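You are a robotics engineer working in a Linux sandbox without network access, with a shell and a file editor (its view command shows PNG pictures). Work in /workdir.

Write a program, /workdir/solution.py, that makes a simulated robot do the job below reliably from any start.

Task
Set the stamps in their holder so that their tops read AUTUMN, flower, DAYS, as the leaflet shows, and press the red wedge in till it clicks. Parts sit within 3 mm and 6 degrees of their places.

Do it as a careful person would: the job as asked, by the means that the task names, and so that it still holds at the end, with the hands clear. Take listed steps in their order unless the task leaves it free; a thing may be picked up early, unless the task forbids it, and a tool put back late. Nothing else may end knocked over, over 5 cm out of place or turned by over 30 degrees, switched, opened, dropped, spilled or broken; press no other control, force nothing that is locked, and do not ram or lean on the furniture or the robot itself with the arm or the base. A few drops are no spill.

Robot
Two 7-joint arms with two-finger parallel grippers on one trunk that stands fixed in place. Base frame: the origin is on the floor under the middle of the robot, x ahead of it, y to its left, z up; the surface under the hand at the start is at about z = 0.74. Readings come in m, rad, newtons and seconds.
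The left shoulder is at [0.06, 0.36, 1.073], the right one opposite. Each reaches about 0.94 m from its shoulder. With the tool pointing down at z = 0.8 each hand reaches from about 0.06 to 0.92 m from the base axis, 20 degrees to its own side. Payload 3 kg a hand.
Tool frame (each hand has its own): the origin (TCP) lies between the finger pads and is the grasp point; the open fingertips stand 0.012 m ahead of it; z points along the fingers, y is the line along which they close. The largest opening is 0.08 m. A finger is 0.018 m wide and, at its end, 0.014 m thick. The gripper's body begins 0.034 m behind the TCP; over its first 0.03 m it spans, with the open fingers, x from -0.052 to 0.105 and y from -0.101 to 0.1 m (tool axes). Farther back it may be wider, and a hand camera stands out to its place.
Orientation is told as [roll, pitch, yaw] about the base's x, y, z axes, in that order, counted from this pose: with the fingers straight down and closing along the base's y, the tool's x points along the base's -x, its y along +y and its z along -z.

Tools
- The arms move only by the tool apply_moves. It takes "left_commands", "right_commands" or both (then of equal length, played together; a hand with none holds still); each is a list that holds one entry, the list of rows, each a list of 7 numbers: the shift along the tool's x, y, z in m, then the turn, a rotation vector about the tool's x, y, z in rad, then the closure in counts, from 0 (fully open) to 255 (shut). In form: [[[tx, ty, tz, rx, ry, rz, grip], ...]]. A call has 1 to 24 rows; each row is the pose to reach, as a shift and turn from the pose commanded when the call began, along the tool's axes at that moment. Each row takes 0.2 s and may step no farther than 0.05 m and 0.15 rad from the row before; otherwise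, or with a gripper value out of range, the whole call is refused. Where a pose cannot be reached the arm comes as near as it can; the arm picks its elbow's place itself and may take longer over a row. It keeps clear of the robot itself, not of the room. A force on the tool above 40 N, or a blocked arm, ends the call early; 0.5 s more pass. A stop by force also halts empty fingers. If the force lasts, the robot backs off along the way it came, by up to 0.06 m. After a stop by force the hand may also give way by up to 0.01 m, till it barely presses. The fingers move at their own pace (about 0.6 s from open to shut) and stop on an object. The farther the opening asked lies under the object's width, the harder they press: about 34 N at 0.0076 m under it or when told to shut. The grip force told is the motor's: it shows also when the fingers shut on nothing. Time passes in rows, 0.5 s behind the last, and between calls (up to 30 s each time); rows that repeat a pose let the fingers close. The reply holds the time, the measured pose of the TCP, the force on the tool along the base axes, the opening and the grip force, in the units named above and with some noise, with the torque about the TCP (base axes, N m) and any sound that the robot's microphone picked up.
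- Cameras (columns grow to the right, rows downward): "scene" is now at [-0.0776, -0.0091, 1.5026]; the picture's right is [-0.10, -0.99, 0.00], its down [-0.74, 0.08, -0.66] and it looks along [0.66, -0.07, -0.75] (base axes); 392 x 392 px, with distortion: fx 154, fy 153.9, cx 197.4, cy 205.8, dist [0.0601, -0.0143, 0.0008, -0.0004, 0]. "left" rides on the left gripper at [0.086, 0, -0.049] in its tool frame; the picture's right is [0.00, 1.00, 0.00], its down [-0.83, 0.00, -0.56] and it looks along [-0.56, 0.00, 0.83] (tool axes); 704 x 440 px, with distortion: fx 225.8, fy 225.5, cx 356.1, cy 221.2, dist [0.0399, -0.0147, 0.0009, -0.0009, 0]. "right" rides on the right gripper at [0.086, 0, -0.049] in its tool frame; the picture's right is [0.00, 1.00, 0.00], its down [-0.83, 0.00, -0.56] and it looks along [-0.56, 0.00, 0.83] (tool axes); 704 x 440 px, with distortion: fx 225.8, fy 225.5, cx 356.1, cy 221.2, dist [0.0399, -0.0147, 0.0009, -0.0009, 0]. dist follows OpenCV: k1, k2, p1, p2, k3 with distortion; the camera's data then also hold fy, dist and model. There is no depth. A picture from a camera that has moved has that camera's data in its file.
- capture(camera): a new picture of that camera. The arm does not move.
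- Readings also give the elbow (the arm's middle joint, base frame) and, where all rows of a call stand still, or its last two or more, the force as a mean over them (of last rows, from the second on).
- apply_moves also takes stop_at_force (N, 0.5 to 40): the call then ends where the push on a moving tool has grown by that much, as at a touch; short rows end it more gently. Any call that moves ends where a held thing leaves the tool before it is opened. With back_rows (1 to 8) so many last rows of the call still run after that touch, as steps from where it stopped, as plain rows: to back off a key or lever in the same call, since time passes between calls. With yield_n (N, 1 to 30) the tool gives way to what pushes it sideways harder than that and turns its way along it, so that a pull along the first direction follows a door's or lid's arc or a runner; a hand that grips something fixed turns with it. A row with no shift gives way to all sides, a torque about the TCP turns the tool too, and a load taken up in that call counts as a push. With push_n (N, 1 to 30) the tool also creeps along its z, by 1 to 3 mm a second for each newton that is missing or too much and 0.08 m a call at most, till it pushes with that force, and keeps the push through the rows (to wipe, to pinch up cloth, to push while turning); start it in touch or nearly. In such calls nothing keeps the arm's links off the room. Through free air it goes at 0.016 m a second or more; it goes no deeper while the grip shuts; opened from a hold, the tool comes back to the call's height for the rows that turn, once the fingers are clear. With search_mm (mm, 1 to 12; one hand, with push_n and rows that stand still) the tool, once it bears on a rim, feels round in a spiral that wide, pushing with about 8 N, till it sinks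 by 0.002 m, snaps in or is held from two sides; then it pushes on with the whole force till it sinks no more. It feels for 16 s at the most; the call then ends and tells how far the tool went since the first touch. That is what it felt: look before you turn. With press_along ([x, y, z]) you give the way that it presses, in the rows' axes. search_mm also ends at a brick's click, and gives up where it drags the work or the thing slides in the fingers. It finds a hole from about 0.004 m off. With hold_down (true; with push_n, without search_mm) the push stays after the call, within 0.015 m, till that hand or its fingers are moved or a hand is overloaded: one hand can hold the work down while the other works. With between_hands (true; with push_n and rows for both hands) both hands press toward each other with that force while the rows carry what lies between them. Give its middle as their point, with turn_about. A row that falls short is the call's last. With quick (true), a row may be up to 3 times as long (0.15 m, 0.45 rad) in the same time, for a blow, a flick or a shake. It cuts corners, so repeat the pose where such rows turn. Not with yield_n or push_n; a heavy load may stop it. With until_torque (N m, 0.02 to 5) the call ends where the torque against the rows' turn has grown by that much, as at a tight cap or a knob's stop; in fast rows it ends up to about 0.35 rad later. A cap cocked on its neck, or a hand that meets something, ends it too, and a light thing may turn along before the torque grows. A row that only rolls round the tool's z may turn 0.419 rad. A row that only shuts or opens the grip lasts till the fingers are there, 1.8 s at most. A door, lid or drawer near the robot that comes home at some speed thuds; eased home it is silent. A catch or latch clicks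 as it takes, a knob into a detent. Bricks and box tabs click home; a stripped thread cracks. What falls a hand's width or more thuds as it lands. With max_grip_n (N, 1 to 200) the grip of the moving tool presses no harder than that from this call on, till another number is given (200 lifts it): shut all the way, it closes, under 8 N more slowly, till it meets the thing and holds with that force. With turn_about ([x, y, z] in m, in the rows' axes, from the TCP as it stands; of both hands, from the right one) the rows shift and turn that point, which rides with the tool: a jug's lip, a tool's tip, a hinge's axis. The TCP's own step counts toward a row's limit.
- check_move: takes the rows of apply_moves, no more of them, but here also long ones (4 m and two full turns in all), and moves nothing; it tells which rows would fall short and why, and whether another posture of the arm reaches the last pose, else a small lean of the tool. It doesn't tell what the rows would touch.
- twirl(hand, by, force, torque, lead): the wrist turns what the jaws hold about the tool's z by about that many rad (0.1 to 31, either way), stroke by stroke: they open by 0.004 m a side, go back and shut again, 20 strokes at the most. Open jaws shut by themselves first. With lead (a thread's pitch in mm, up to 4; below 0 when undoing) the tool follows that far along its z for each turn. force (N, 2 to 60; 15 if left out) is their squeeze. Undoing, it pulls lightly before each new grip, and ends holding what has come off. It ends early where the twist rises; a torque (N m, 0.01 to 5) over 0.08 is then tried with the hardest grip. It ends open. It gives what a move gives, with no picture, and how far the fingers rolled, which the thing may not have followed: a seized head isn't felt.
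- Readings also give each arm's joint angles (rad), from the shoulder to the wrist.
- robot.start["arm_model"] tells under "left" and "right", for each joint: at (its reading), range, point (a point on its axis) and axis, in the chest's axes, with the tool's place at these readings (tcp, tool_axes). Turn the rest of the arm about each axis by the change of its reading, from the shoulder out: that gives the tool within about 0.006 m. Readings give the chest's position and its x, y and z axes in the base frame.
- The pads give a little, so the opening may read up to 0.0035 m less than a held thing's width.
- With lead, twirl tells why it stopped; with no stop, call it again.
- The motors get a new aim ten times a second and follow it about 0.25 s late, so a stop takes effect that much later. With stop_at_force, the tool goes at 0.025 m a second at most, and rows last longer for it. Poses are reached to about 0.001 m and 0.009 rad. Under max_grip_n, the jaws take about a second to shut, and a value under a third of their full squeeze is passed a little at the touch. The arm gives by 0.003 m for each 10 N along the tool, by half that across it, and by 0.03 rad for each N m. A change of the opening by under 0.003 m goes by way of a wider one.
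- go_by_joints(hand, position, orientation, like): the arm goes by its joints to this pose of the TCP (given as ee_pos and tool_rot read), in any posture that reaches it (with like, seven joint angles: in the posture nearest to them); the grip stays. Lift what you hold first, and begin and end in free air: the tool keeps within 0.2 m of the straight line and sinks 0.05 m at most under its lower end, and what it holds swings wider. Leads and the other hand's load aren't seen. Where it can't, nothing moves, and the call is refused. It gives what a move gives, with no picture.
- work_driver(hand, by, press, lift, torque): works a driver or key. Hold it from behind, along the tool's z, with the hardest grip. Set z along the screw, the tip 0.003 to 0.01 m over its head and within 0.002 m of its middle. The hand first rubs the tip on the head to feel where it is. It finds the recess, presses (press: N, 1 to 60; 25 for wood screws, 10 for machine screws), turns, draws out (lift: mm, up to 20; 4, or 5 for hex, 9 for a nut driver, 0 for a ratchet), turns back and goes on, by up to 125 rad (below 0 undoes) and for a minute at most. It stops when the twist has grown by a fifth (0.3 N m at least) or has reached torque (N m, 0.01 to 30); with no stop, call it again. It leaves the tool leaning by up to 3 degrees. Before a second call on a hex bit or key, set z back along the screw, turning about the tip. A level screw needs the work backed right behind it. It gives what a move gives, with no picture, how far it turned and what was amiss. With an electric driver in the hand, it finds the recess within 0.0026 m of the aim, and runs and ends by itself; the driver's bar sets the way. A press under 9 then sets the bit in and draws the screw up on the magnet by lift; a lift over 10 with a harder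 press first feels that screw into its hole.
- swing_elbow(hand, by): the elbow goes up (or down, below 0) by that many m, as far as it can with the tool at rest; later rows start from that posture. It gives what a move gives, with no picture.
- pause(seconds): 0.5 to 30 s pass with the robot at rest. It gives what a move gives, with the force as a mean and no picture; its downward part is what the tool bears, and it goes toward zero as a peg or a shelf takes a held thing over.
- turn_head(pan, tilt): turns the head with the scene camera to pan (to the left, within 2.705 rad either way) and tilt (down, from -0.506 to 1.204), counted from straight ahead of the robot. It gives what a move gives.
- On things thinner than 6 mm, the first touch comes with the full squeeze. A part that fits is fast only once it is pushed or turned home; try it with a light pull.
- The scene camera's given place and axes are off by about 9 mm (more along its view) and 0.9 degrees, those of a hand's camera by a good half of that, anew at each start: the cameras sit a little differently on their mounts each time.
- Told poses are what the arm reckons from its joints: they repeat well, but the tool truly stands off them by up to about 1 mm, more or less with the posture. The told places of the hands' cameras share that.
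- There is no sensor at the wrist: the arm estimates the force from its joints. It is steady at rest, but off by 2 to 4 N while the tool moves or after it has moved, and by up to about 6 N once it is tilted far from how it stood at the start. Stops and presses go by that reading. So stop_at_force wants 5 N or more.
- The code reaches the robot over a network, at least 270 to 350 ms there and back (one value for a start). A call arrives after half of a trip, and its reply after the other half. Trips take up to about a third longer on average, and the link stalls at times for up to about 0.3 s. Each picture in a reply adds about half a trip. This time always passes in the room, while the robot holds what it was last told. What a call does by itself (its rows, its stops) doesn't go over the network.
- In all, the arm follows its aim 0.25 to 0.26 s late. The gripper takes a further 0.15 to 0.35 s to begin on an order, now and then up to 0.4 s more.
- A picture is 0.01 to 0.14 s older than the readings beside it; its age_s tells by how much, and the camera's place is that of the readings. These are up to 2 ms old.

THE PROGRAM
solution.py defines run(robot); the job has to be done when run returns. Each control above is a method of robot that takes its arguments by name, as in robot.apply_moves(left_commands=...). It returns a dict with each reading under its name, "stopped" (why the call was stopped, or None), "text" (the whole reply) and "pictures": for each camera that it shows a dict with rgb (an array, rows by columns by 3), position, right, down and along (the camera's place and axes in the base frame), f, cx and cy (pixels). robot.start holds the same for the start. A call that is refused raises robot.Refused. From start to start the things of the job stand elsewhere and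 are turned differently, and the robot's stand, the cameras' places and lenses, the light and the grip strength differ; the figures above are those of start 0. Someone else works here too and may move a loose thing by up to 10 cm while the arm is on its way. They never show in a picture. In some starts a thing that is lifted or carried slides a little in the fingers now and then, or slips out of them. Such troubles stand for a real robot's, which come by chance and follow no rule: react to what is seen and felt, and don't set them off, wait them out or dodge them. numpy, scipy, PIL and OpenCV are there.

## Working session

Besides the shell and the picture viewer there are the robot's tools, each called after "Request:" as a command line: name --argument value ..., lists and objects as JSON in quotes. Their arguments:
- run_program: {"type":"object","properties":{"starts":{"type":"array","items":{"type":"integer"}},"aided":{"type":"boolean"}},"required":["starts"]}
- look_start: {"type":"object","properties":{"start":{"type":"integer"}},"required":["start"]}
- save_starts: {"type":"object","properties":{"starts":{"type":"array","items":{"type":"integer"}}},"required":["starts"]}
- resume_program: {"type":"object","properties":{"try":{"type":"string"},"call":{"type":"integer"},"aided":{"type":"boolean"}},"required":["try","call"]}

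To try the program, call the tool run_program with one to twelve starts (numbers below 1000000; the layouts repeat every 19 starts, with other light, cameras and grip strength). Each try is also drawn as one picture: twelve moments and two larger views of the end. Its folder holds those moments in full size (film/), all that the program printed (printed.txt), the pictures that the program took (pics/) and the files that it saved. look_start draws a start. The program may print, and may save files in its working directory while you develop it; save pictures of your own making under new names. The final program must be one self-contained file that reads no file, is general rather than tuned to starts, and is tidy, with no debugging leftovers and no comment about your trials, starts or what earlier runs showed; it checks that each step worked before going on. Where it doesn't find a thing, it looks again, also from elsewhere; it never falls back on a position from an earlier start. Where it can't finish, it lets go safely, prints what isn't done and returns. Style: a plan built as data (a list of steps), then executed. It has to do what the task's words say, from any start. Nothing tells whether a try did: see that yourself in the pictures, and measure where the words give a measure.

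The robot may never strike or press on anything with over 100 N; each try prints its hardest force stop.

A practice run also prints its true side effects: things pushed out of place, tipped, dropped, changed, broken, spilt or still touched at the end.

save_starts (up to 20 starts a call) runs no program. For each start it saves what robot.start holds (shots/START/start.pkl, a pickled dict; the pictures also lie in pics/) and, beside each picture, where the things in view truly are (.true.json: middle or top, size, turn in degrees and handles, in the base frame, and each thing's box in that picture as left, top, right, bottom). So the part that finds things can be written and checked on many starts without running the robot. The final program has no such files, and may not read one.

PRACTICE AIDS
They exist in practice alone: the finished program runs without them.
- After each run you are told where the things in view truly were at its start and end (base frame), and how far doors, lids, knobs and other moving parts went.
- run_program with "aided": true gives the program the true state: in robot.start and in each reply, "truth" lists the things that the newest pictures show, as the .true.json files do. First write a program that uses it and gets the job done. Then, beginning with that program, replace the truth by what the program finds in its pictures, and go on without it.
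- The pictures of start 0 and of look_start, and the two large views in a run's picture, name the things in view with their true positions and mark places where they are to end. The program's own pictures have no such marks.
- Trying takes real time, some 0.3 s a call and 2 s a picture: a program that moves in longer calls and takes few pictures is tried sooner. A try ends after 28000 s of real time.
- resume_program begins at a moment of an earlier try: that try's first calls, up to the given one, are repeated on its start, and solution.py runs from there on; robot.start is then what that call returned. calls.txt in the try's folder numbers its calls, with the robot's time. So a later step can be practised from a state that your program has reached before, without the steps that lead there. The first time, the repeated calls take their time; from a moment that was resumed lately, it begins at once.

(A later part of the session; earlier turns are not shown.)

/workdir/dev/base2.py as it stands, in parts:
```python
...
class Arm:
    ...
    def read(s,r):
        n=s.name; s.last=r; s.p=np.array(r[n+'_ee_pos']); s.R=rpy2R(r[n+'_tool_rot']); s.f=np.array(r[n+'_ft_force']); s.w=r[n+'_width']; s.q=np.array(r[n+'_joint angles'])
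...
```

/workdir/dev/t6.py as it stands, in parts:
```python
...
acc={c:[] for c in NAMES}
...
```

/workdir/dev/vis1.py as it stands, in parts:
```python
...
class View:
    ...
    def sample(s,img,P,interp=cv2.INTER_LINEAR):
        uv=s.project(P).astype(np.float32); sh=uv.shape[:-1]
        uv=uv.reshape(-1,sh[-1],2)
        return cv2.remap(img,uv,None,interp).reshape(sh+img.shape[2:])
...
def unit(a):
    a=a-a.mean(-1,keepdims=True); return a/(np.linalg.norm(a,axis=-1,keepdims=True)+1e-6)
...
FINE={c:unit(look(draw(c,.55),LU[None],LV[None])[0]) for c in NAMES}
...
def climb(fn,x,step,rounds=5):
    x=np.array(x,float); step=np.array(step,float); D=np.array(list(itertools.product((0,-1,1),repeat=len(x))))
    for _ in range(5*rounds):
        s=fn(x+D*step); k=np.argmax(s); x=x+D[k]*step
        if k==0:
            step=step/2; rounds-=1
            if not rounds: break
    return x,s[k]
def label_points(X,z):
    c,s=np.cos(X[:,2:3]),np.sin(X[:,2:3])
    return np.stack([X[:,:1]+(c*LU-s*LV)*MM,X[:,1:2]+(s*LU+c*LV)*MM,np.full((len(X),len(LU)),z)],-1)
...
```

View /workdir/v/m1.png

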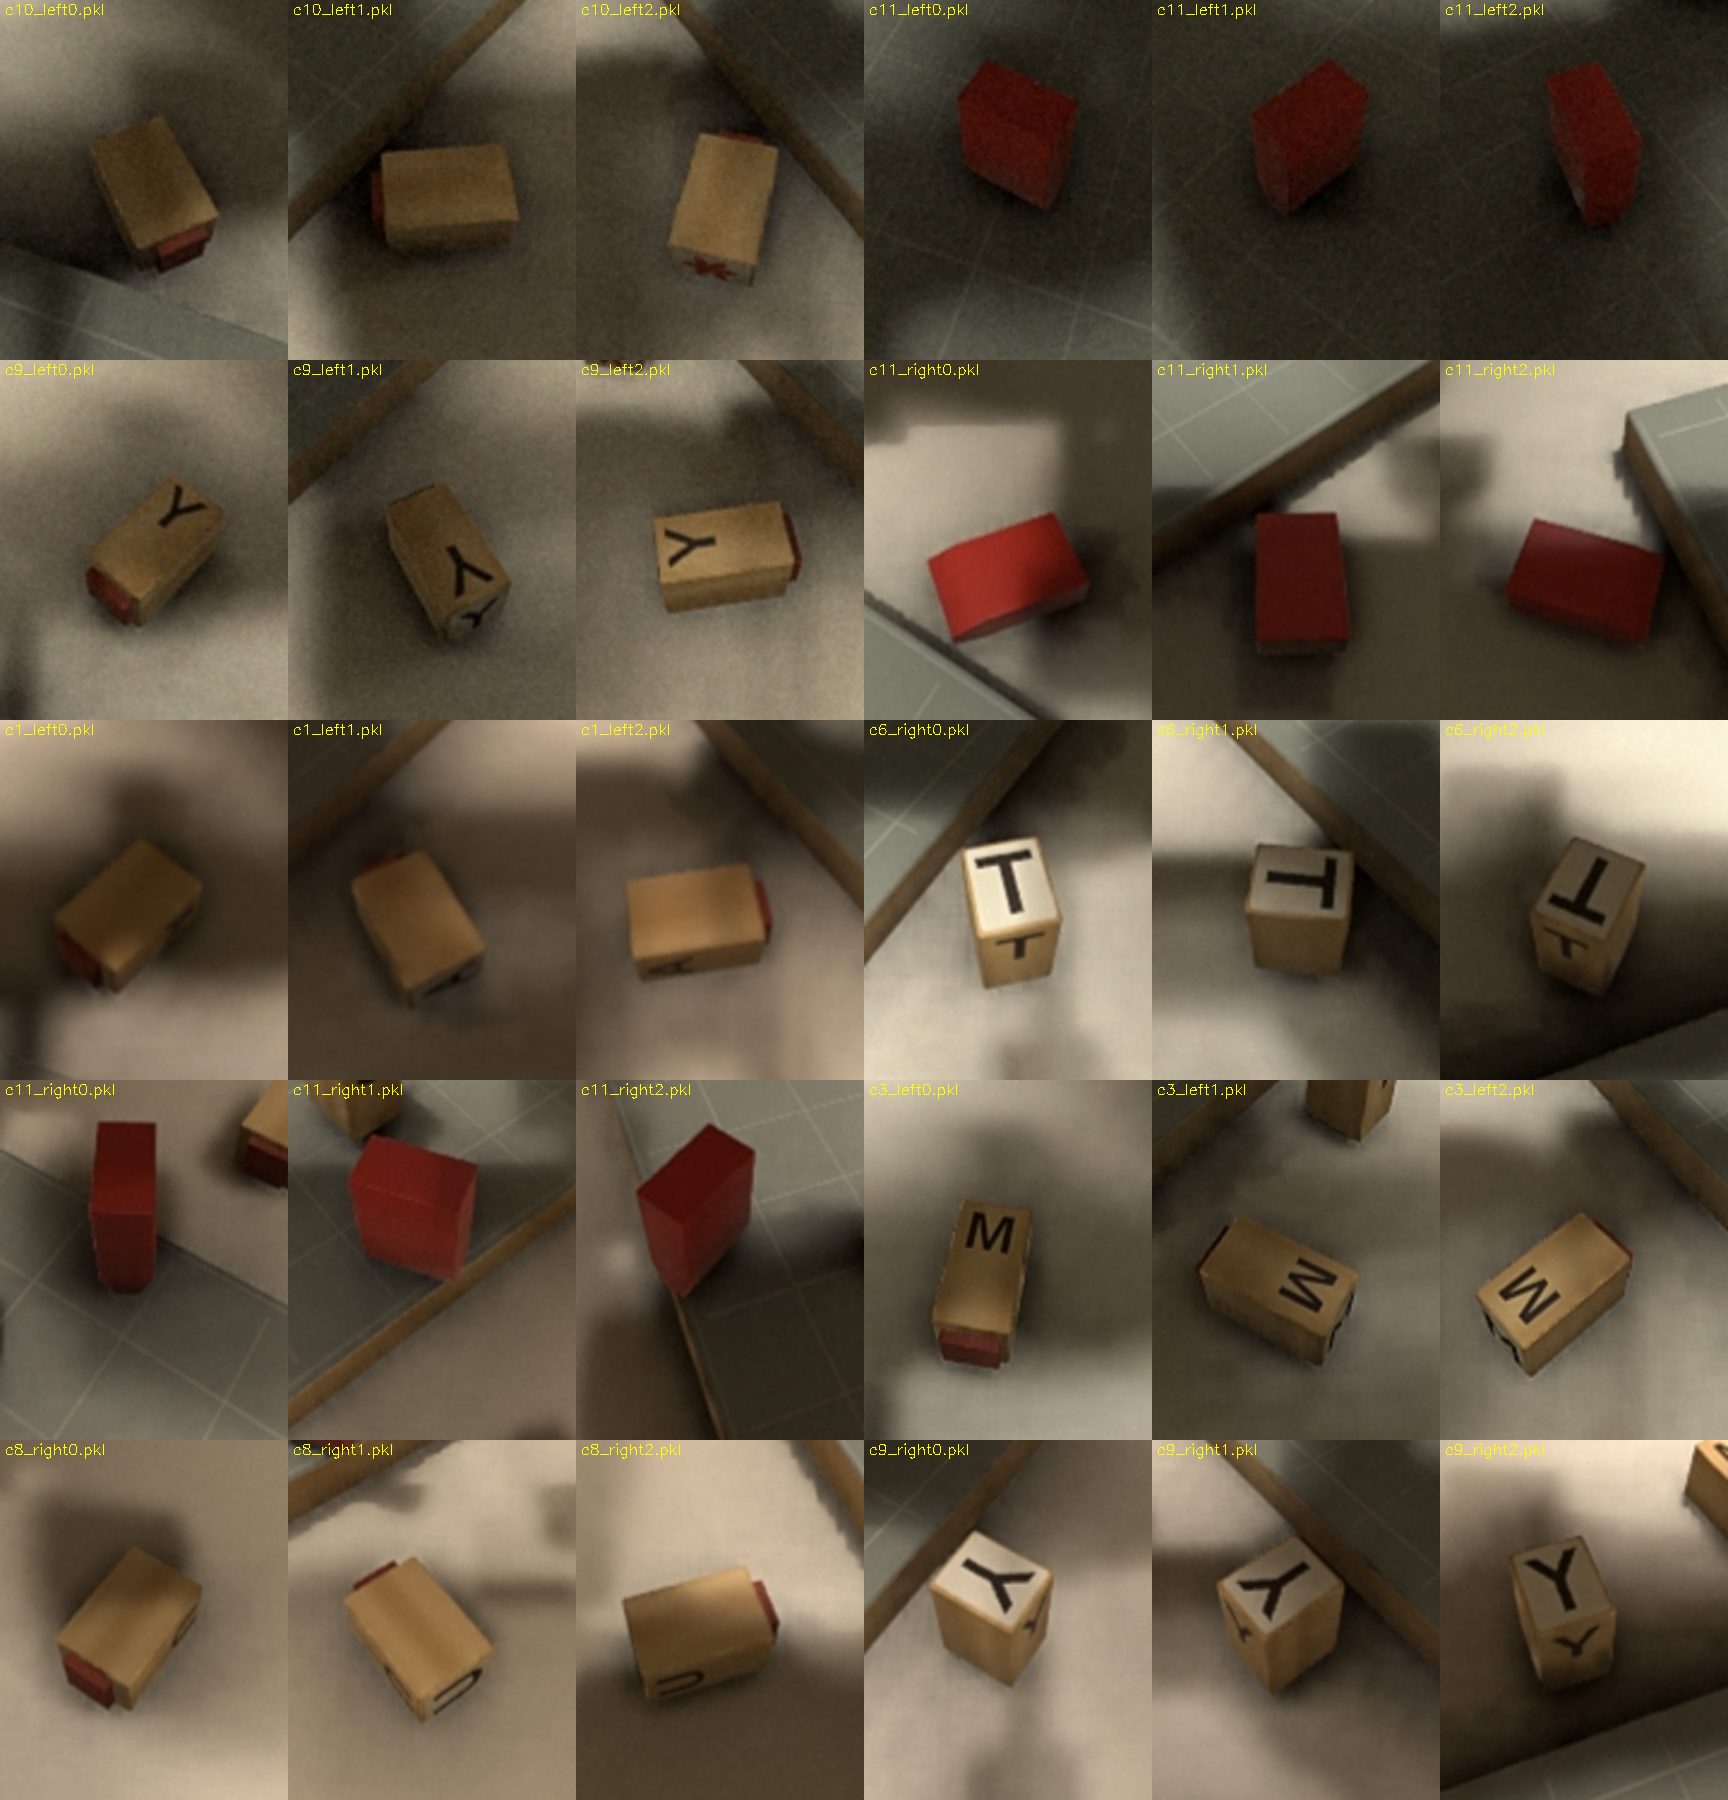

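View /workdir/v/m2.png

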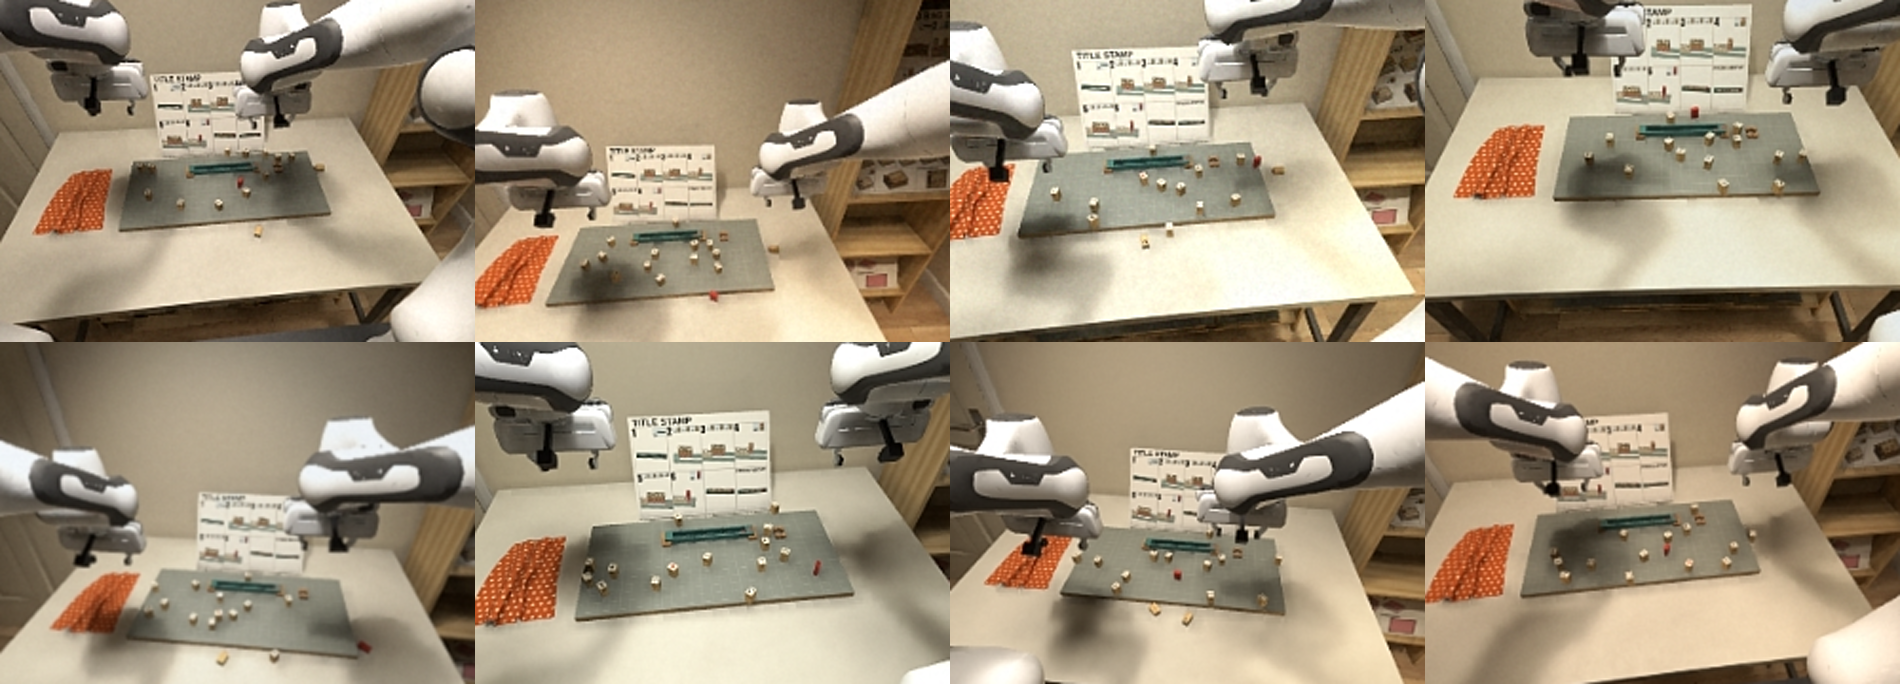

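```bash
cd /workdir && ls -la . dev runs && cat dev/vis1.py && cat dev/base2.py
```

```text
.:
total 40
drwxr-xr-x  8 agent agent 4096 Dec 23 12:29 .
drwxr-xr-x 22 root  root  4096 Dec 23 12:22 ..
drwxr-xr-x  2 agent agent 4096 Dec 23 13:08 dev
-rw-r--r--  1 agent agent  623 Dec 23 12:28 lst.py
drwxr-xr-x  2 agent agent 4096 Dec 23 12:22 pics
drwxr-xr-x 10 agent agent 4096 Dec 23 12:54 runs
drwxr-xr-x 21 agent agent 4096 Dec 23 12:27 shots
-rw-r--r--  1 agent agent 3790 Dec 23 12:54 solution.py
drwxr-xr-x  3 agent agent 4096 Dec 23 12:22 start0
drwxr-xr-x  2 agent agent 4096 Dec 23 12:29 v

dev:
total 380
drwxr-xr-x 2 agent agent   4096 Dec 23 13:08 .
drwxr-xr-x 8 agent agent   4096 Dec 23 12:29 ..
-rw-r--r-- 1 agent agent   1585 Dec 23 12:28 base.py
-rw-r--r-- 1 agent agent   2710 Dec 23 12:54 base2.py
-rw-r--r-- 1 agent agent   5357 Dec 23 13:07 cals.pkl
-rw-r--r-- 1 agent agent 301342 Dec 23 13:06 det.pkl
-rw-r--r-- 1 agent agent    392 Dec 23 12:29 mont.py
-rw-r--r-- 1 agent agent    732 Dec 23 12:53 mp.py
-rw-r--r-- 1 agent agent    564 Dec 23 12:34 t1.py
-rw-r--r-- 1 agent agent   1145 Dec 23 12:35 t2.py
-rw-r--r-- 1 agent agent   1251 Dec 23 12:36 t3.py
-rw-r--r-- 1 agent agent   1105 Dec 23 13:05 t4.py
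-rw-r--r-- 1 agent agent   1712 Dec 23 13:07 t5.py
-rw-r--r-- 1 agent agent   2727 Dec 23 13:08 t6.py
-rw-r--r-- 1 agent agent  16044 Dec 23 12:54 truths.py
-rw-r--r-- 1 agent agent   1625 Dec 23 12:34 vis0.py
-rw-r--r-- 1 agent agent   6079 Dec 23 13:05 vis1.py

runs:
total 40
drwxr-xr-x 10 agent agent 4096 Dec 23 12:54 .
drwxr-xr-x  8 agent agent 4096 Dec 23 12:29 ..
drwxr-xr-x  3 agent agent 4096 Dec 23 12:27 002_start1
drwxr-xr-x  4 agent agent 4096 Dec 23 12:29 003_start0
drwxr-xr-x  4 agent agent 4096 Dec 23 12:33 004_start0
drwxr-xr-x  4 agent agent 4096 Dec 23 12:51 005_start1
drwxr-xr-x  4 agent agent 4096 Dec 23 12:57 006_start0
drwxr-xr-x  4 agent agent 4096 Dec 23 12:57 006_start14
drwxr-xr-x  4 agent agent 4096 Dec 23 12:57 006_start3
drwxr-xr-x  4 agent agent 4096 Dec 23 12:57 006_start7
import numpy as np, cv2, pickle, glob, itertools, time
from scipy.spatial.transform import Rotation as Rot
from scipy.optimize import least_squares
MM=.001
def arc(cx,cy,rx,ry,a0,a1):
    t=np.radians(np.linspace(a0,a1,13)); return list(zip(cx+rx*np.cos(t),cy+ry*np.sin(t)))
STROKES={
 'A':[[(-5.5,-8.2),(0,6.6),(5.5,-8.2)],[(-3.6,-3.2),(3.6,-3.2)]],
 'U':[[(-4.9,8)]+arc(0,-2,4.9,4.7,180,360)+[(4.9,8)]],
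 'T':[[(-5.4,6.6),(5.4,6.6)],[(0,6.6),(0,-8)]],
 'M':[[(-5.6,-8),(-5.6,6.8),(0,-1.2),(5.6,6.8),(5.6,-8)]],
 'N':[[(-5.2,-8),(-5.2,6.8),(5.2,-6.8),(5.2,8)]],
 'D':[[(-1,6.6),(-5,6.6),(-5,-6.6)]+arc(-1,0,6.3,6.6,-90,90)],
 'Y':[[(-5.2,8),(0,-.8),(5.2,8)],[(0,-.8),(0,-8)]],
 'S':[arc(0,3.4,3.5,3.3,30,250)+arc(0,-3.4,3.6,3.3,70,-150)],
 'E':[[(3.6,6.6),(-3.4,6.6),(-3.4,-6.6),(3.6,-6.6)],[(-3.4,0),(3.4,0)]],
 'O':[arc(0,0,5.7,6.7,0,180)+arc(0,0,5.7,6.7,180,360)],
 'R':[[(-4.3,-8),(-4.3,6.6)]+arc(-1,3.2,3.8,3.4,90,-90)+[(-4.3,-.2)],[(-.5,-.2),(5.2,-8)]],
 '*':[[(5.5*np.cos(a),5.5*np.sin(a)),(-5.5*np.cos(a),-5.5*np.sin(a))] for a in np.radians([0,60,120])]}
class View:
    def __init__(s,p,cal=None):
        s.rgb=p['rgb']; s.pos0=np.array(p['position'])
        u,_,vt=np.linalg.svd(np.column_stack([p['right'],p['down'],p['along']])); s.R0=u@vt
        s.K=np.array([p['f'],p['fy'],p['cx'],p['cy']]); s.d=np.array(p['dist']); s.set(np.zeros(10) if cal is None else cal)
        s.f=s.rgb.astype(np.float32); s.ink=s.f[...,1].copy()
    def set(s,c):
        s.cal=c; s.pos=s.pos0+s.R0@c[:3]; s.R=s.R0@Rot.from_rotvec(c[3:6]).as_matrix()
    def project(s,P):
        c=s.cal; q=(np.asarray(P)-s.pos)@s.R
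        z=np.maximum(q[...,2],1e-4); x=q[...,0]/z; y=q[...,1]/z; r2=np.minimum(x*x+y*y,4.0)
        k1,k2,p1,p2,k3=s.d; k1=k1+c[9]
        g=1+k1*r2+k2*r2*r2
        xd=x*g+2*p1*x*y+p2*(r2+2*x*x); yd=y*g+p1*(r2+2*y*y)+2*p2*x*y
        return np.stack([s.K[0]*(1+c[6])*xd+s.K[2]+c[7],s.K[1]*(1+c[6])*yd+s.K[3]+c[8]],-1)
    def sample(s,img,P,interp=cv2.INTER_LINEAR):
        uv=s.project(P).astype(np.float32); sh=uv.shape[:-1]
        uv=uv.reshape(-1,sh[-1],2)
        return cv2.remap(img,uv,None,interp).reshape(sh+img.shape[2:])
    def inside(s,P):
        uv=s.project(P); q=(P-s.pos)@s.R
        return (uv>1).all(-1)&(uv<np.array(s.rgb.shape[1::-1])-2).all(-1)&(np.hypot(q[...,0],q[...,1])<1.55*q[...,2])
def load(f,cal=None):
    d=pickle.load(open(f,'rb')); c=list(d['pictures'])[0]
    v=View(d['pictures'][c],cal); v.cam=c; v.truth=d.get('truth'); v.name=f; v.arm=d.get('arm'); return v
def draw(ch,blur):
    im=np.zeros((300,300),np.uint8)
    for st in STROKES[ch]:
        cv2.polylines(im,[np.round((np.array(st)*10+149.5)*16).astype(np.int32)],False,255,22,cv2.LINE_AA,4)
    im[:72]=0; im[228:]=0
    return 1-cv2.GaussianBlur(im.astype(np.float32)/255,(0,0),blur*10)
def look(im,u,v): return cv2.remap(im,(u*10+149.5).astype(np.float32),(v*10+149.5).astype(np.float32),cv2.INTER_LINEAR,borderValue=1)
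def unit(a):
    a=a-a.mean(-1,keepdims=True); return a/(np.linalg.norm(a,axis=-1,keepdims=True)+1e-6)
NAMES=list(STROKES)
LU,LV=[a.ravel() for a in np.meshgrid(np.linspace(-7,7,19),np.linspace(-9,9,25))]
FINE={c:unit(look(draw(c,.55),LU[None],LV[None])[0]) for c in NAMES}
YAWS=np.radians(np.arange(0,360,10))
def bank():
    X,Y=[a.ravel() for a in np.meshgrid(np.arange(-11,12.),np.arange(-11,12.),indexing='ij')]
    U=np.cos(YAWS)[:,None]*X+np.sin(YAWS)[:,None]*Y; V=-np.sin(YAWS)[:,None]*X+np.cos(YAWS)[:,None]*Y
    M=((abs(U)<7.3)&(abs(V)<9.3)).astype(np.float32); T=np.array([look(draw(c,.8),U,V) for c in NAMES])
    T=(T-(T*M).sum(-1,keepdims=True)/M.sum(-1,keepdims=True))*M
    return M,(T/np.linalg.norm(T,axis=-1,keepdims=True)).reshape(-1,len(X)).astype(np.float32)
MASKS,BANK=bank()
def climb(fn,x,step,rounds=5):
    x=np.array(x,float); step=np.array(step,float); D=np.array(list(itertools.product((0,-1,1),repeat=len(x))))
    for _ in range(5*rounds):
        s=fn(x+D*step); k=np.argmax(s); x=x+D[k]*step
        if k==0:
            step=step/2; rounds-=1
            if not rounds: break
    return x,s[k]
def label_points(X,z):
    c,s=np.cos(X[:,2:3]),np.sin(X[:,2:3])
    return np.stack([X[:,:1]+(c*LU-s*LV)*MM,X[:,1:2]+(s*LU+c*LV)*MM,np.full((len(X),len(LU)),z)],-1)
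def find_letters(v,z,box):
    xs=np.arange(box[0],box[1],MM); ys=np.arange(box[2],box[3],MM)
    P=np.stack([*np.meshgrid(xs,ys,indexing='ij'),np.full((len(xs),len(ys)),z)],-1)
    d=P-v.pos; dist=np.linalg.norm(d,axis=-1)
    ok=v.inside(P)&(dist*dist/-d[...,2]<.50)&(-d[...,2]>.3*dist)
    G=cv2.GaussianBlur(v.sample(v.ink,P),(0,0),.6)
    ink=1-(G+4)/(cv2.morphologyEx(G,cv2.MORPH_CLOSE,cv2.getStructuringElement(cv2.MORPH_ELLIPSE,(7,7)))+4)
    dens=cv2.blur(ink*(ink>.1),(15,15))
    ok=cv2.erode(ok.astype(np.uint8),np.ones((23,23),np.uint8),borderValue=0)>0
    I,J=np.nonzero(ok&(dens>.035)&(dens>.7*cv2.dilate(dens,np.ones((9,9)))))
    W=np.lib.stride_tricks.sliding_window_view(G,(23,23))[I-11,J-11].reshape(len(I),529)
    W=W-W.mean(1,keepdims=True)
    var=(W*W)@MASKS.T-(W@MASKS.T)**2/MASKS.sum(1)
    S=((W@BANK.T).reshape(len(I),len(NAMES),36)/np.sqrt(var+500)[:,None]).reshape(len(I),-1) if len(I) else np.zeros((0,1))
    best=S.max(1); out=[]
    while len(best) and best.max()>.6:
        k=np.argmax(best); near=np.hypot(I-I[k],J-J[k]); tries=[]
        loc=np.nonzero(near<4)[0]; Sl=S[loc].reshape(len(loc),len(NAMES),36)
        for n in np.argsort(-Sl.max((0,2)))[:3]:
            if Sl[:,n].max()<best[k]-.1: continue
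            a,b=np.unravel_index(np.argmax(Sl[:,n]),Sl[:,n].shape)
            x,sc=climb(lambda X:unit(v.sample(v.ink,label_points(X,z)))@FINE[NAMES[n]],[xs[I[loc[a]]],ys[J[loc[a]]],YAWS[b]],[.0005,.0005,.05],4)
            tries.append((sc,NAMES[n],x))
        tries.sort(key=lambda t:-t[0]); sc,ch,x=tries[0]
        pts=label_points(x[None],z); col=v.sample(v.f,pts)[0][FINE[ch]>.7*FINE[ch].max()].mean(0)
        out.append(dict(ch=ch,x=x,score=sc,second=tries[1][0] if len(tries)>1 else 0,uv=v.project([*x[:2],z]),col=col,view=v,n=len(I)))
        best=np.where(near<14,0,best)
    return out
import numpy as np, cv2, pickle, time
from scipy.spatial.transform import Rotation as Rot
R0=np.diag([-1.,1,-1])
LOG=open('log.txt','w')
def log(*a):
    LOG.write(' '.join(str(np.round(x,4).tolist()) if isinstance(x,(np.ndarray,float)) else str(x) for x in a)+'\n'); LOG.flush()
def rpy2R(r): return Rot.from_euler('xyz',r).as_matrix()@R0
def ori(yaw,tilt): return rpy2R([0,tilt,yaw])
class Arm:
    def __init__(s,robot,name):
        s.r=robot; s.name=name; s.side=1 if name=='left' else -1; s.grip=0; s.yaw=0; s.tilt=0; s.read(robot.start); s.cp,s.cR=s.p,s.R
    def read(s,r):
        n=s.name; s.last=r; s.p=np.array(r[n+'_ee_pos']); s.R=rpy2R(r[n+'_tool_rot']); s.f=np.array(r[n+'_ft_force']); s.w=r[n+'_width']; s.q=np.array(r[n+'_joint angles'])
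    def rows(s,poses,**kw):
        rows=[[*map(float,s.cR.T@(p-s.cp)),*map(float,Rot.from_matrix(s.cR.T@R).as_rotvec()),s.grip] for p,R in poses]
        s.read(s.r.apply_moves(**{s.name+'_commands':[rows]},**kw))
        s.cp,s.cR=poses[-1]
        g=1 if s.last['stopped'] or np.linalg.norm(s.cp-s.p)>.004 else .3
        s.cp=s.cp+g*(s.p-s.cp); s.cR=s.cR@Rot.from_rotvec(g*Rot.from_matrix(s.cR.T@s.R).as_rotvec()).as_matrix()
        extra={k:v for k,v in s.last.items() if not k.startswith(('left_','right_','chest','head','truth','text','pictures','clock')) and 'joints allow' not in k and 'so far' not in k and v}
        log(' ',s.name,'p',s.p,'rpy',s.last[s.name+'_tool_rot'],'f',s.f,'w',s.w,'q',s.q,extra)
        return s.last
    def go(s,p,yaw=None,tilt=None,step=.045,**kw):
        p=np.array(p,float); yaw=s.yaw if yaw is None else yaw; tilt=s.tilt if tilt is None else tilt
        n=max(1,int(np.ceil(max(np.linalg.norm(p-s.p)/step,np.hypot(yaw-s.yaw,tilt-s.tilt)/.13))))
        P=[(s.cp+(p-s.cp)*k/n,ori(s.yaw+(yaw-s.yaw)*k/n,s.tilt+(tilt-s.tilt)*k/n)) for k in range(1,n+1)]
        for i in range(0,n,20): s.rows(P[i:i+20],**kw)
        s.yaw,s.tilt=yaw,tilt
        return s.last
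    def fine(s,p):
        for _ in range(2):
            if np.linalg.norm(s.p-p)<.0003: break
            s.go(p)
    def shift(s,d,step=.045,**kw):
        d=np.array(d,float); n=max(1,int(np.ceil(np.linalg.norm(d)/step)))
        return s.rows([(s.cp+d*k/n,s.cR) for k in range(1,n+1)],**kw)
    def jaw(s,w,**kw):
        s.grip=int(round(255*(1-w/.08))); return s.rows([(s.cp,s.cR)],**kw)
    def snap(s,name,cam=None):
        r=s.r.capture(camera=cam or s.name); r['arm']=(s.p,s.R,s.w); pickle.dump(r,open(name+'.pkl','wb')); return r
    def wrap(s,yaw,p):
        az=np.arctan2(p[1]-s.side*.36,p[0]-.06); mid=az-s.side*.785
        return (yaw-mid+np.pi)%(2*np.pi)-np.pi+mid
def tru(r,name): return [t for t in r['truth'] if t['name']==name]
```

```bash
cd /workdir && cat dev/t4.py dev/t5.py dev/t6.py dev/mp.py; cat solution.py | tail -80
```

```text
from vis1 import *
from truths import TRUTHS
res={}
for s in [0,7,14,3]:
    T=TRUTHS[s]; e=[t for t in T if t[0]=='letter e stamp'][0][1]; B=np.array([e[0]+.045,e[1]-.26])
    if s==0: T=T+[('letter o stamp',[.58,.13,.776],-104,0)]
    T=[('*' if 'flower' in t[0] else t[0][7].upper(),np.array(t[1]),t[2]) for t in T if t[3]==0 and t[0].endswith('stamp')]
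    for f in sorted(glob.glob(f'runs/006_start{s}/[sc]*_*.pkl')):
        v=load(f); t0=time.time(); D=find_letters(v,.794,[B[0]-.3,B[0]+.19,B[1]-.48,B[1]+.4]); dt=time.time()-t0
        o=[]
        for d in D:
            t=min(T,key=lambda t:np.linalg.norm(t[1][:2]-d['x'][:2])); e=np.linalg.norm(t[1][:2]-d['x'][:2])
            good=t[0]==d['ch'] and e<.03
            d['true']=t if good else None
            o.append(f"{d['ch']}{'' if good else '!'+(t[0] if e<.015 else '')}{d['score']*100:.0f}"+('' if good else f"/{np.log(d['col'][0]/d['col'][2]):.1f}"))
            d['view']=f
        res[f]=D
        if '/s_' in f: print(s,f.split('/')[-1][:-4],f'{dt:.2f}',D[0]['n'] if D else 0,' '.join(o))
pickle.dump(res,open('dev/det.pkl','wb'))
from vis1 import *
np.set_printoptions(precision=2,suppress=True,linewidth=200)
res=pickle.load(open('dev/det.pkl','rb'))
def ba(obs,views,intr,z0=None):
    keys=sorted({k for _,k,_,_ in obs}); cams=sorted({views[f].cam for f,_,_,_ in obs})
    P0=np.array([[*k[1:],] for k in keys]); nc=10*len(cams)
    sig=np.array([.005]*3+[.009]*3+([.01,2,2,.01] if intr else [1e-6,1e-4,1e-4,1e-6]))
    byv={}
    for f,k,uv,w in obs: byv.setdefault(f,[]).append((keys.index(k),uv,w))
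    def fn(x):
        r=[x[:nc]]; P=np.column_stack([P0+x[nc+1:].reshape(-1,2)*MM,np.full(len(P0),.794+x[nc]*MM)])
        for f,o in byv.items():
            v=views[f]; i=cams.index(v.cam); v.set(x[10*i:10*i+10]*sig)
            r.append(((v.project(P[[a[0] for a in o]])-[a[1] for a in o])*np.array([a[2] for a in o])[:,None]).ravel())
        return np.concatenate(r)
    s=least_squares(fn,np.zeros(nc+1+2*len(keys)),loss='soft_l1',f_scale=1.5)
    return {c:s.x[10*i:10*i+10]*sig for i,c in enumerate(cams)},s.x[nc],s.x[nc+1:].reshape(-1,2),keys,s.fun[nc:]
cals={}
for s in [0,7,14,3]:
  for which,intr in [('s',0),('s',1),('sc',1)]:
    views={f:load(f) for f in res if f'start{s}/' in f and f.split('/')[-1][0] in which}
    obs=[(f,(d['ch'],*d['true'][1][:2]),d['uv'],1/.5) for f in views for d in res[f] if d['true'] and d['score']>.78 and d['true'][1][2]>.77]
    cal,z,dP,keys,r=ba(obs,views,intr)
    print(s,which,intr,'n',len(obs),'rms px %.2f'%(np.sqrt(np.mean(r**2))*.5),'dz %.2f'%z,'dP mean',dP.mean(0),'sd',dP.std(0))
    for c in cal: print('    ',c[0],cal[c]*[1000,1000,1000,1000,1000,1000,100,1,1,100])
  cals[s]=(cal,z,{k:np.array(k[1:])+p*MM for k,p in zip(keys,dP)})
pickle.dump(cals,open('dev/cals.pkl','wb'))
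from vis1 import *
from truths import TRUTHS
cals=pickle.load(open('dev/cals.pkl','rb'))
U,V=np.meshgrid((np.arange(260)-129.5)*.1,(np.arange(300)-149.5)*.1)
acc={c:[] for c in NAMES}
for s in [0,7,14,3]:
    cal,dz,pos=cals[s]; T=TRUTHS[s]
    if s==0: T=T+[('letter o stamp',[.58,.13,.776],-104,0)]
    files=glob.glob(f'runs/006_start{s}/[sc]*_*.pkl')+(glob.glob('runs/003_start0/a[2-8].pkl')+glob.glob('runs/004_start0/h?.pkl') if s==0 else [])
    for f in files:
        v=load(f); v.set(cal[v.cam])
        for t in T:
            if t[3] or not t[0].endswith('stamp'): continue
            ch='*' if 'flower' in t[0] else t[0][7].upper(); z=t[1][2]+.018+dz*MM; c=np.array([*t[1][:2],z]); d=c-v.pos; dist=np.linalg.norm(d)
            q=dist*dist/-d[2]
            if q>.24 or -d[2]<.55*dist or not v.inside(c+np.array([[.015,.015,0],[-.015,.015,0],[.015,-.015,0],[-.015,-.015,0]])).all(): continue
            x,sc=climb(lambda X:unit(v.sample(v.ink,label_points(X,z)))@FINE[ch],[*c[:2],np.radians(t[2])],[.0007,.0007,.03],6)
            if sc<.76: continue
            yaw=np.radians(t[2]); cs,sn=np.cos(yaw),np.sin(yaw)
            P=np.stack([x[0]+(cs*U-sn*V)*MM,x[1]+(sn*U+cs*V)*MM,np.full_like(U,z)],-1)
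            im=v.sample(v.f,P,cv2.INTER_CUBIC); im=im/np.percentile(im[60:240,60:200],80,axis=(0,1))
            acc[ch].append((im,1/q**3,np.degrees(x[2]-yaw)))
mean={c:sum(a*w for a,w,_ in acc[c])/sum(w for a,w,_ in acc[c]) for c in NAMES}
print({c:(len(acc[c]),round(float(np.mean([a[2] for a in acc[c]])),1)) for c in NAMES})
pickle.dump(mean,open('dev/mean.pkl','wb'))
ims=[]
for c in NAMES:
    im=(mean[c][::-1,:,::-1]*220).clip(0,255).astype(np.uint8).copy()
    cv2.rectangle(im,(40,40),(219,259),(255,0,0),1)
    for st in STROKES[c]: cv2.polylines(im,[np.round(np.array(st)*[10,-10]+[129.5,149.5]).astype(np.int32)],False,(0,255,0),1)
    ims.append(im)
cv2.imwrite('v/m1.png',np.vstack([np.hstack(ims[:6]),np.hstack(ims[6:])]))
# holder
cal,dz,pos=cals[0]; rows=[]
for f in ['runs/003_start0/a4.pkl','runs/004_start0/h3.pkl','runs/004_start0/h5.pkl','runs/004_start0/h0.pkl']:
    v=load(f); v.set(cal[v.cam]); res=.0002
    Y,X=np.meshgrid(-.02+.15-(np.arange(1750)+.5)*res,.755+.03-(np.arange(300)+.5)*res)
    im=v.sample(v.f,np.stack([X,Y,np.full_like(X,.7785+dz*MM)],-1),cv2.INTER_CUBIC)[:,:,::-1].clip(0,255)
    im=(255*(im/255)**.6).astype(np.uint8).copy()
    for y in range(-200,151,10): cv2.line(im,(750-y*5,0),(750-y*5,12),(0,255,255)); cv2.putText(im,str(y),(740-y*5,24),0,.35,(0,255,255))
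    for x in range(-25,26,5): cv2.line(im,(0,150-x*5),(12,150-x*5),(0,255,255)); cv2.putText(im,str(x),(14,154-x*5),0,.35,(0,255,255))
    rows.append(im)
cv2.imwrite('v/m2.png',np.vstack(rows))
import sys,cv2,numpy as np,pickle
# mp.py out scale cols crop(x0,x1,y0,y1 in rotated picture | -) files
out=sys.argv[1]; sc=float(sys.argv[2]); cols=int(sys.argv[3]); cr=sys.argv[4]
ims=[]
for f in sys.argv[5:]:
    if f.endswith('.pkl'):
        d=pickle.load(open(f,'rb')); im=list(d['pictures'].values())[0]['rgb'][:,:,::-1]
    else: im=cv2.imread(f)
    im=im[::-1,::-1]
    if cr!='-':
        a,b,c,e=map(int,cr.split(',')); im=im[c:e,a:b]
    im=cv2.resize(im,None,fx=sc,fy=sc,interpolation=cv2.INTER_CUBIC); cv2.putText(im,f.split('/')[-1],(4,14),0,.5,(0,255,255)); ims.append(im)
while len(ims)%cols: ims.append(np.zeros_like(ims[0]))
cv2.imwrite(out,np.vstack([np.hstack(ims[i:i+cols]) for i in range(0,len(ims),cols)]))
import numpy as np, cv2, pickle, time
from scipy.spatial.transform import Rotation as Rot
R0=np.diag([-1.,1,-1])
LOG=open('log.txt','w')
def log(*a):
    LOG.write(' '.join(str(np.round(x,4).tolist()) if isinstance(x,(np.ndarray,float)) else str(x) for x in a)+'\n'); LOG.flush()
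def rpy2R(r): return Rot.from_euler('xyz',r).as_matrix()@R0
def ori(yaw,tilt): return rpy2R([0,tilt,yaw])
class Arm:
    def __init__(s,robot,name):
        s.r=robot; s.name=name; s.side=1 if name=='left' else -1; s.grip=0; s.yaw=0; s.tilt=0; s.read(robot.start); s.cp,s.cR=s.p,s.R
    def read(s,r):
        n=s.name; s.last=r; s.p=np.array(r[n+'_ee_pos']); s.R=rpy2R(r[n+'_tool_rot']); s.f=np.array(r[n+'_ft_force']); s.w=r[n+'_width']; s.q=np.array(r[n+'_joint angles'])
    def rows(s,poses,**kw):
        rows=[[*map(float,s.cR.T@(p-s.cp)),*map(float,Rot.from_matrix(s.cR.T@R).as_rotvec()),s.grip] for p,R in poses]
        s.read(s.r.apply_moves(**{s.name+'_commands':[rows]},**kw))
        s.cp,s.cR=poses[-1]
        g=1 if s.last['stopped'] or np.linalg.norm(s.cp-s.p)>.004 else .3
        s.cp=s.cp+g*(s.p-s.cp); s.cR=s.cR@Rot.from_rotvec(g*Rot.from_matrix(s.cR.T@s.R).as_rotvec()).as_matrix()
        extra={k:v for k,v in s.last.items() if not k.startswith(('left_','right_','chest','head','truth','text','pictures','clock')) and 'joints allow' not in k and 'so far' not in k and v}
        log(' ',s.name,'p',s.p,'rpy',s.last[s.name+'_tool_rot'],'f',s.f,'w',s.w,'q',s.q,extra)
        return s.last
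    def go(s,p,yaw=None,tilt=None,step=.045,**kw):
        p=np.array(p,float); yaw=s.yaw if yaw is None else yaw; tilt=s.tilt if tilt is None else tilt
        n=max(1,int(np.ceil(max(np.linalg.norm(p-s.p)/step,np.hypot(yaw-s.yaw,tilt-s.tilt)/.13))))
        P=[(s.cp+(p-s.cp)*k/n,ori(s.yaw+(yaw-s.yaw)*k/n,s.tilt+(tilt-s.tilt)*k/n)) for k in range(1,n+1)]
        for i in range(0,n,20): s.rows(P[i:i+20],**kw)
        s.yaw,s.tilt=yaw,tilt
        return s.last
    def fine(s,p):
        for _ in range(2):
            if np.linalg.norm(s.p-p)<.0003: break
            s.go(p)
    def shift(s,d,step=.045,**kw):
        d=np.array(d,float); n=max(1,int(np.ceil(np.linalg.norm(d)/step)))
        return s.rows([(s.cp+d*k/n,s.cR) for k in range(1,n+1)],**kw)
    def jaw(s,w,**kw):
        s.grip=int(round(255*(1-w/.08))); return s.rows([(s.cp,s.cR)],**kw)
    def snap(s,name,cam=None):
        r=s.r.capture(camera=cam or s.name); r['arm']=(s.p,s.R,s.w); pickle.dump(r,open(name+'.pkl','wb')); return r
    def wrap(s,yaw,p):
        az=np.arctan2(p[1]-s.side*.36,p[0]-.06); mid=az-s.side*.785
        return (yaw-mid+np.pi)%(2*np.pi)-np.pi+mid
def tru(r,name): return [t for t in r['truth'] if t['name']==name]
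CAM=np.array([.086,0,-.049])
def run(robot):
    t0=time.time()
    L,Rr=Arm(robot,'left'),Arm(robot,'right')
    T=robot.start['truth']
    e=tru(robot.start,'letter e stamp')[0]['centre']; B=np.array([e[0]+.045,e[1]-.26,0])
    L.go([.35,.5,1.0]); Rr.go([.35,-.5,1.0])
    for a in (L,Rr):
        s=a.side
        for i,(dx,dy,z,yaw,tilt) in enumerate([(-.18,.30,.99,0,.35),(-.02,.30,.98,0,.1),(-.03,.07,.97,0,0),(-.16,.08,.98,0,.6),(-.02,.22,.91,-s*np.pi/2,0),(.03,.16,.92,-s*np.pi*.95,0)]):
            c=B+[dx,s*dy,z]
            a.go(c-ori(yaw,tilt)@CAM,yaw,tilt); a.snap(f's_{a.name}{i}')
        for j,t in enumerate(T):
            if t.get('size',[1])[0]>.02 or not(t['tilt'] or t['centre'][2]<.77 or 'wedge' in t['name']): continue
            c=np.array(t['centre'])
            if (c[1]>0)!=(s>0): continue
            for i,dy in enumerate([-1.9,0,1.9]):
                yaw=a.wrap(-s*.9+dy,c)
                a.go([c[0]+.025*np.cos(yaw),c[1]+.025*np.sin(yaw),.83],yaw,0); a.snap(f'c{j}_{a.name}{i}')
        a.go([.35,s*.5,1.0],0,0)
    log('time',time.time()-t0)
```

```bash
cd /workdir && python3 - <<'E'
import re
s=open('dev/t6.py').read()
s=s.replace("x,sc=climb(lambda X:unit(v.sample(v.ink,label_points(X,z)))@FINE[ch],[*c[:2],np.radians(t[2])],[.0007,.0007,.03],6)",
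"x,sc=max([climb(lambda X:unit(v.sample(v.ink,label_points(X,z)))@FINE[ch],[*c[:2],np.radians(t[2]+o)],[.0007,.0007,.03],6) for o in ([0,30] if ch=='*' else [0])],key=lambda a:a[1])")
s=s.replace("if sc<.76","if sc<.7")
s=s.replace("mean={c:","print({c:len(acc[c]) for c in acc})\nmean={c:")
open('dev/t6.py','w').write(s)
E
python3 dev/t6.py
```

```text
{'A': 7, 'U': 4, 'T': 15, 'M': 2, 'N': 6, 'D': 3, 'Y': 8, 'S': 7, 'E': 4, 'O': 8, 'R': 18, '*': 3}
{'A': (7, 0.3), 'U': (4, 0.7), 'T': (15, 0.0), 'M': (2, -0.3), 'N': (6, 0.4), 'D': (3, 0.6), 'Y': (8, -0.1), 'S': (7, -7.4), 'E': (4, 0.4), 'O': (8, -0.7), 'R': (18, 2.7), '*': (3, 28.7)}
```

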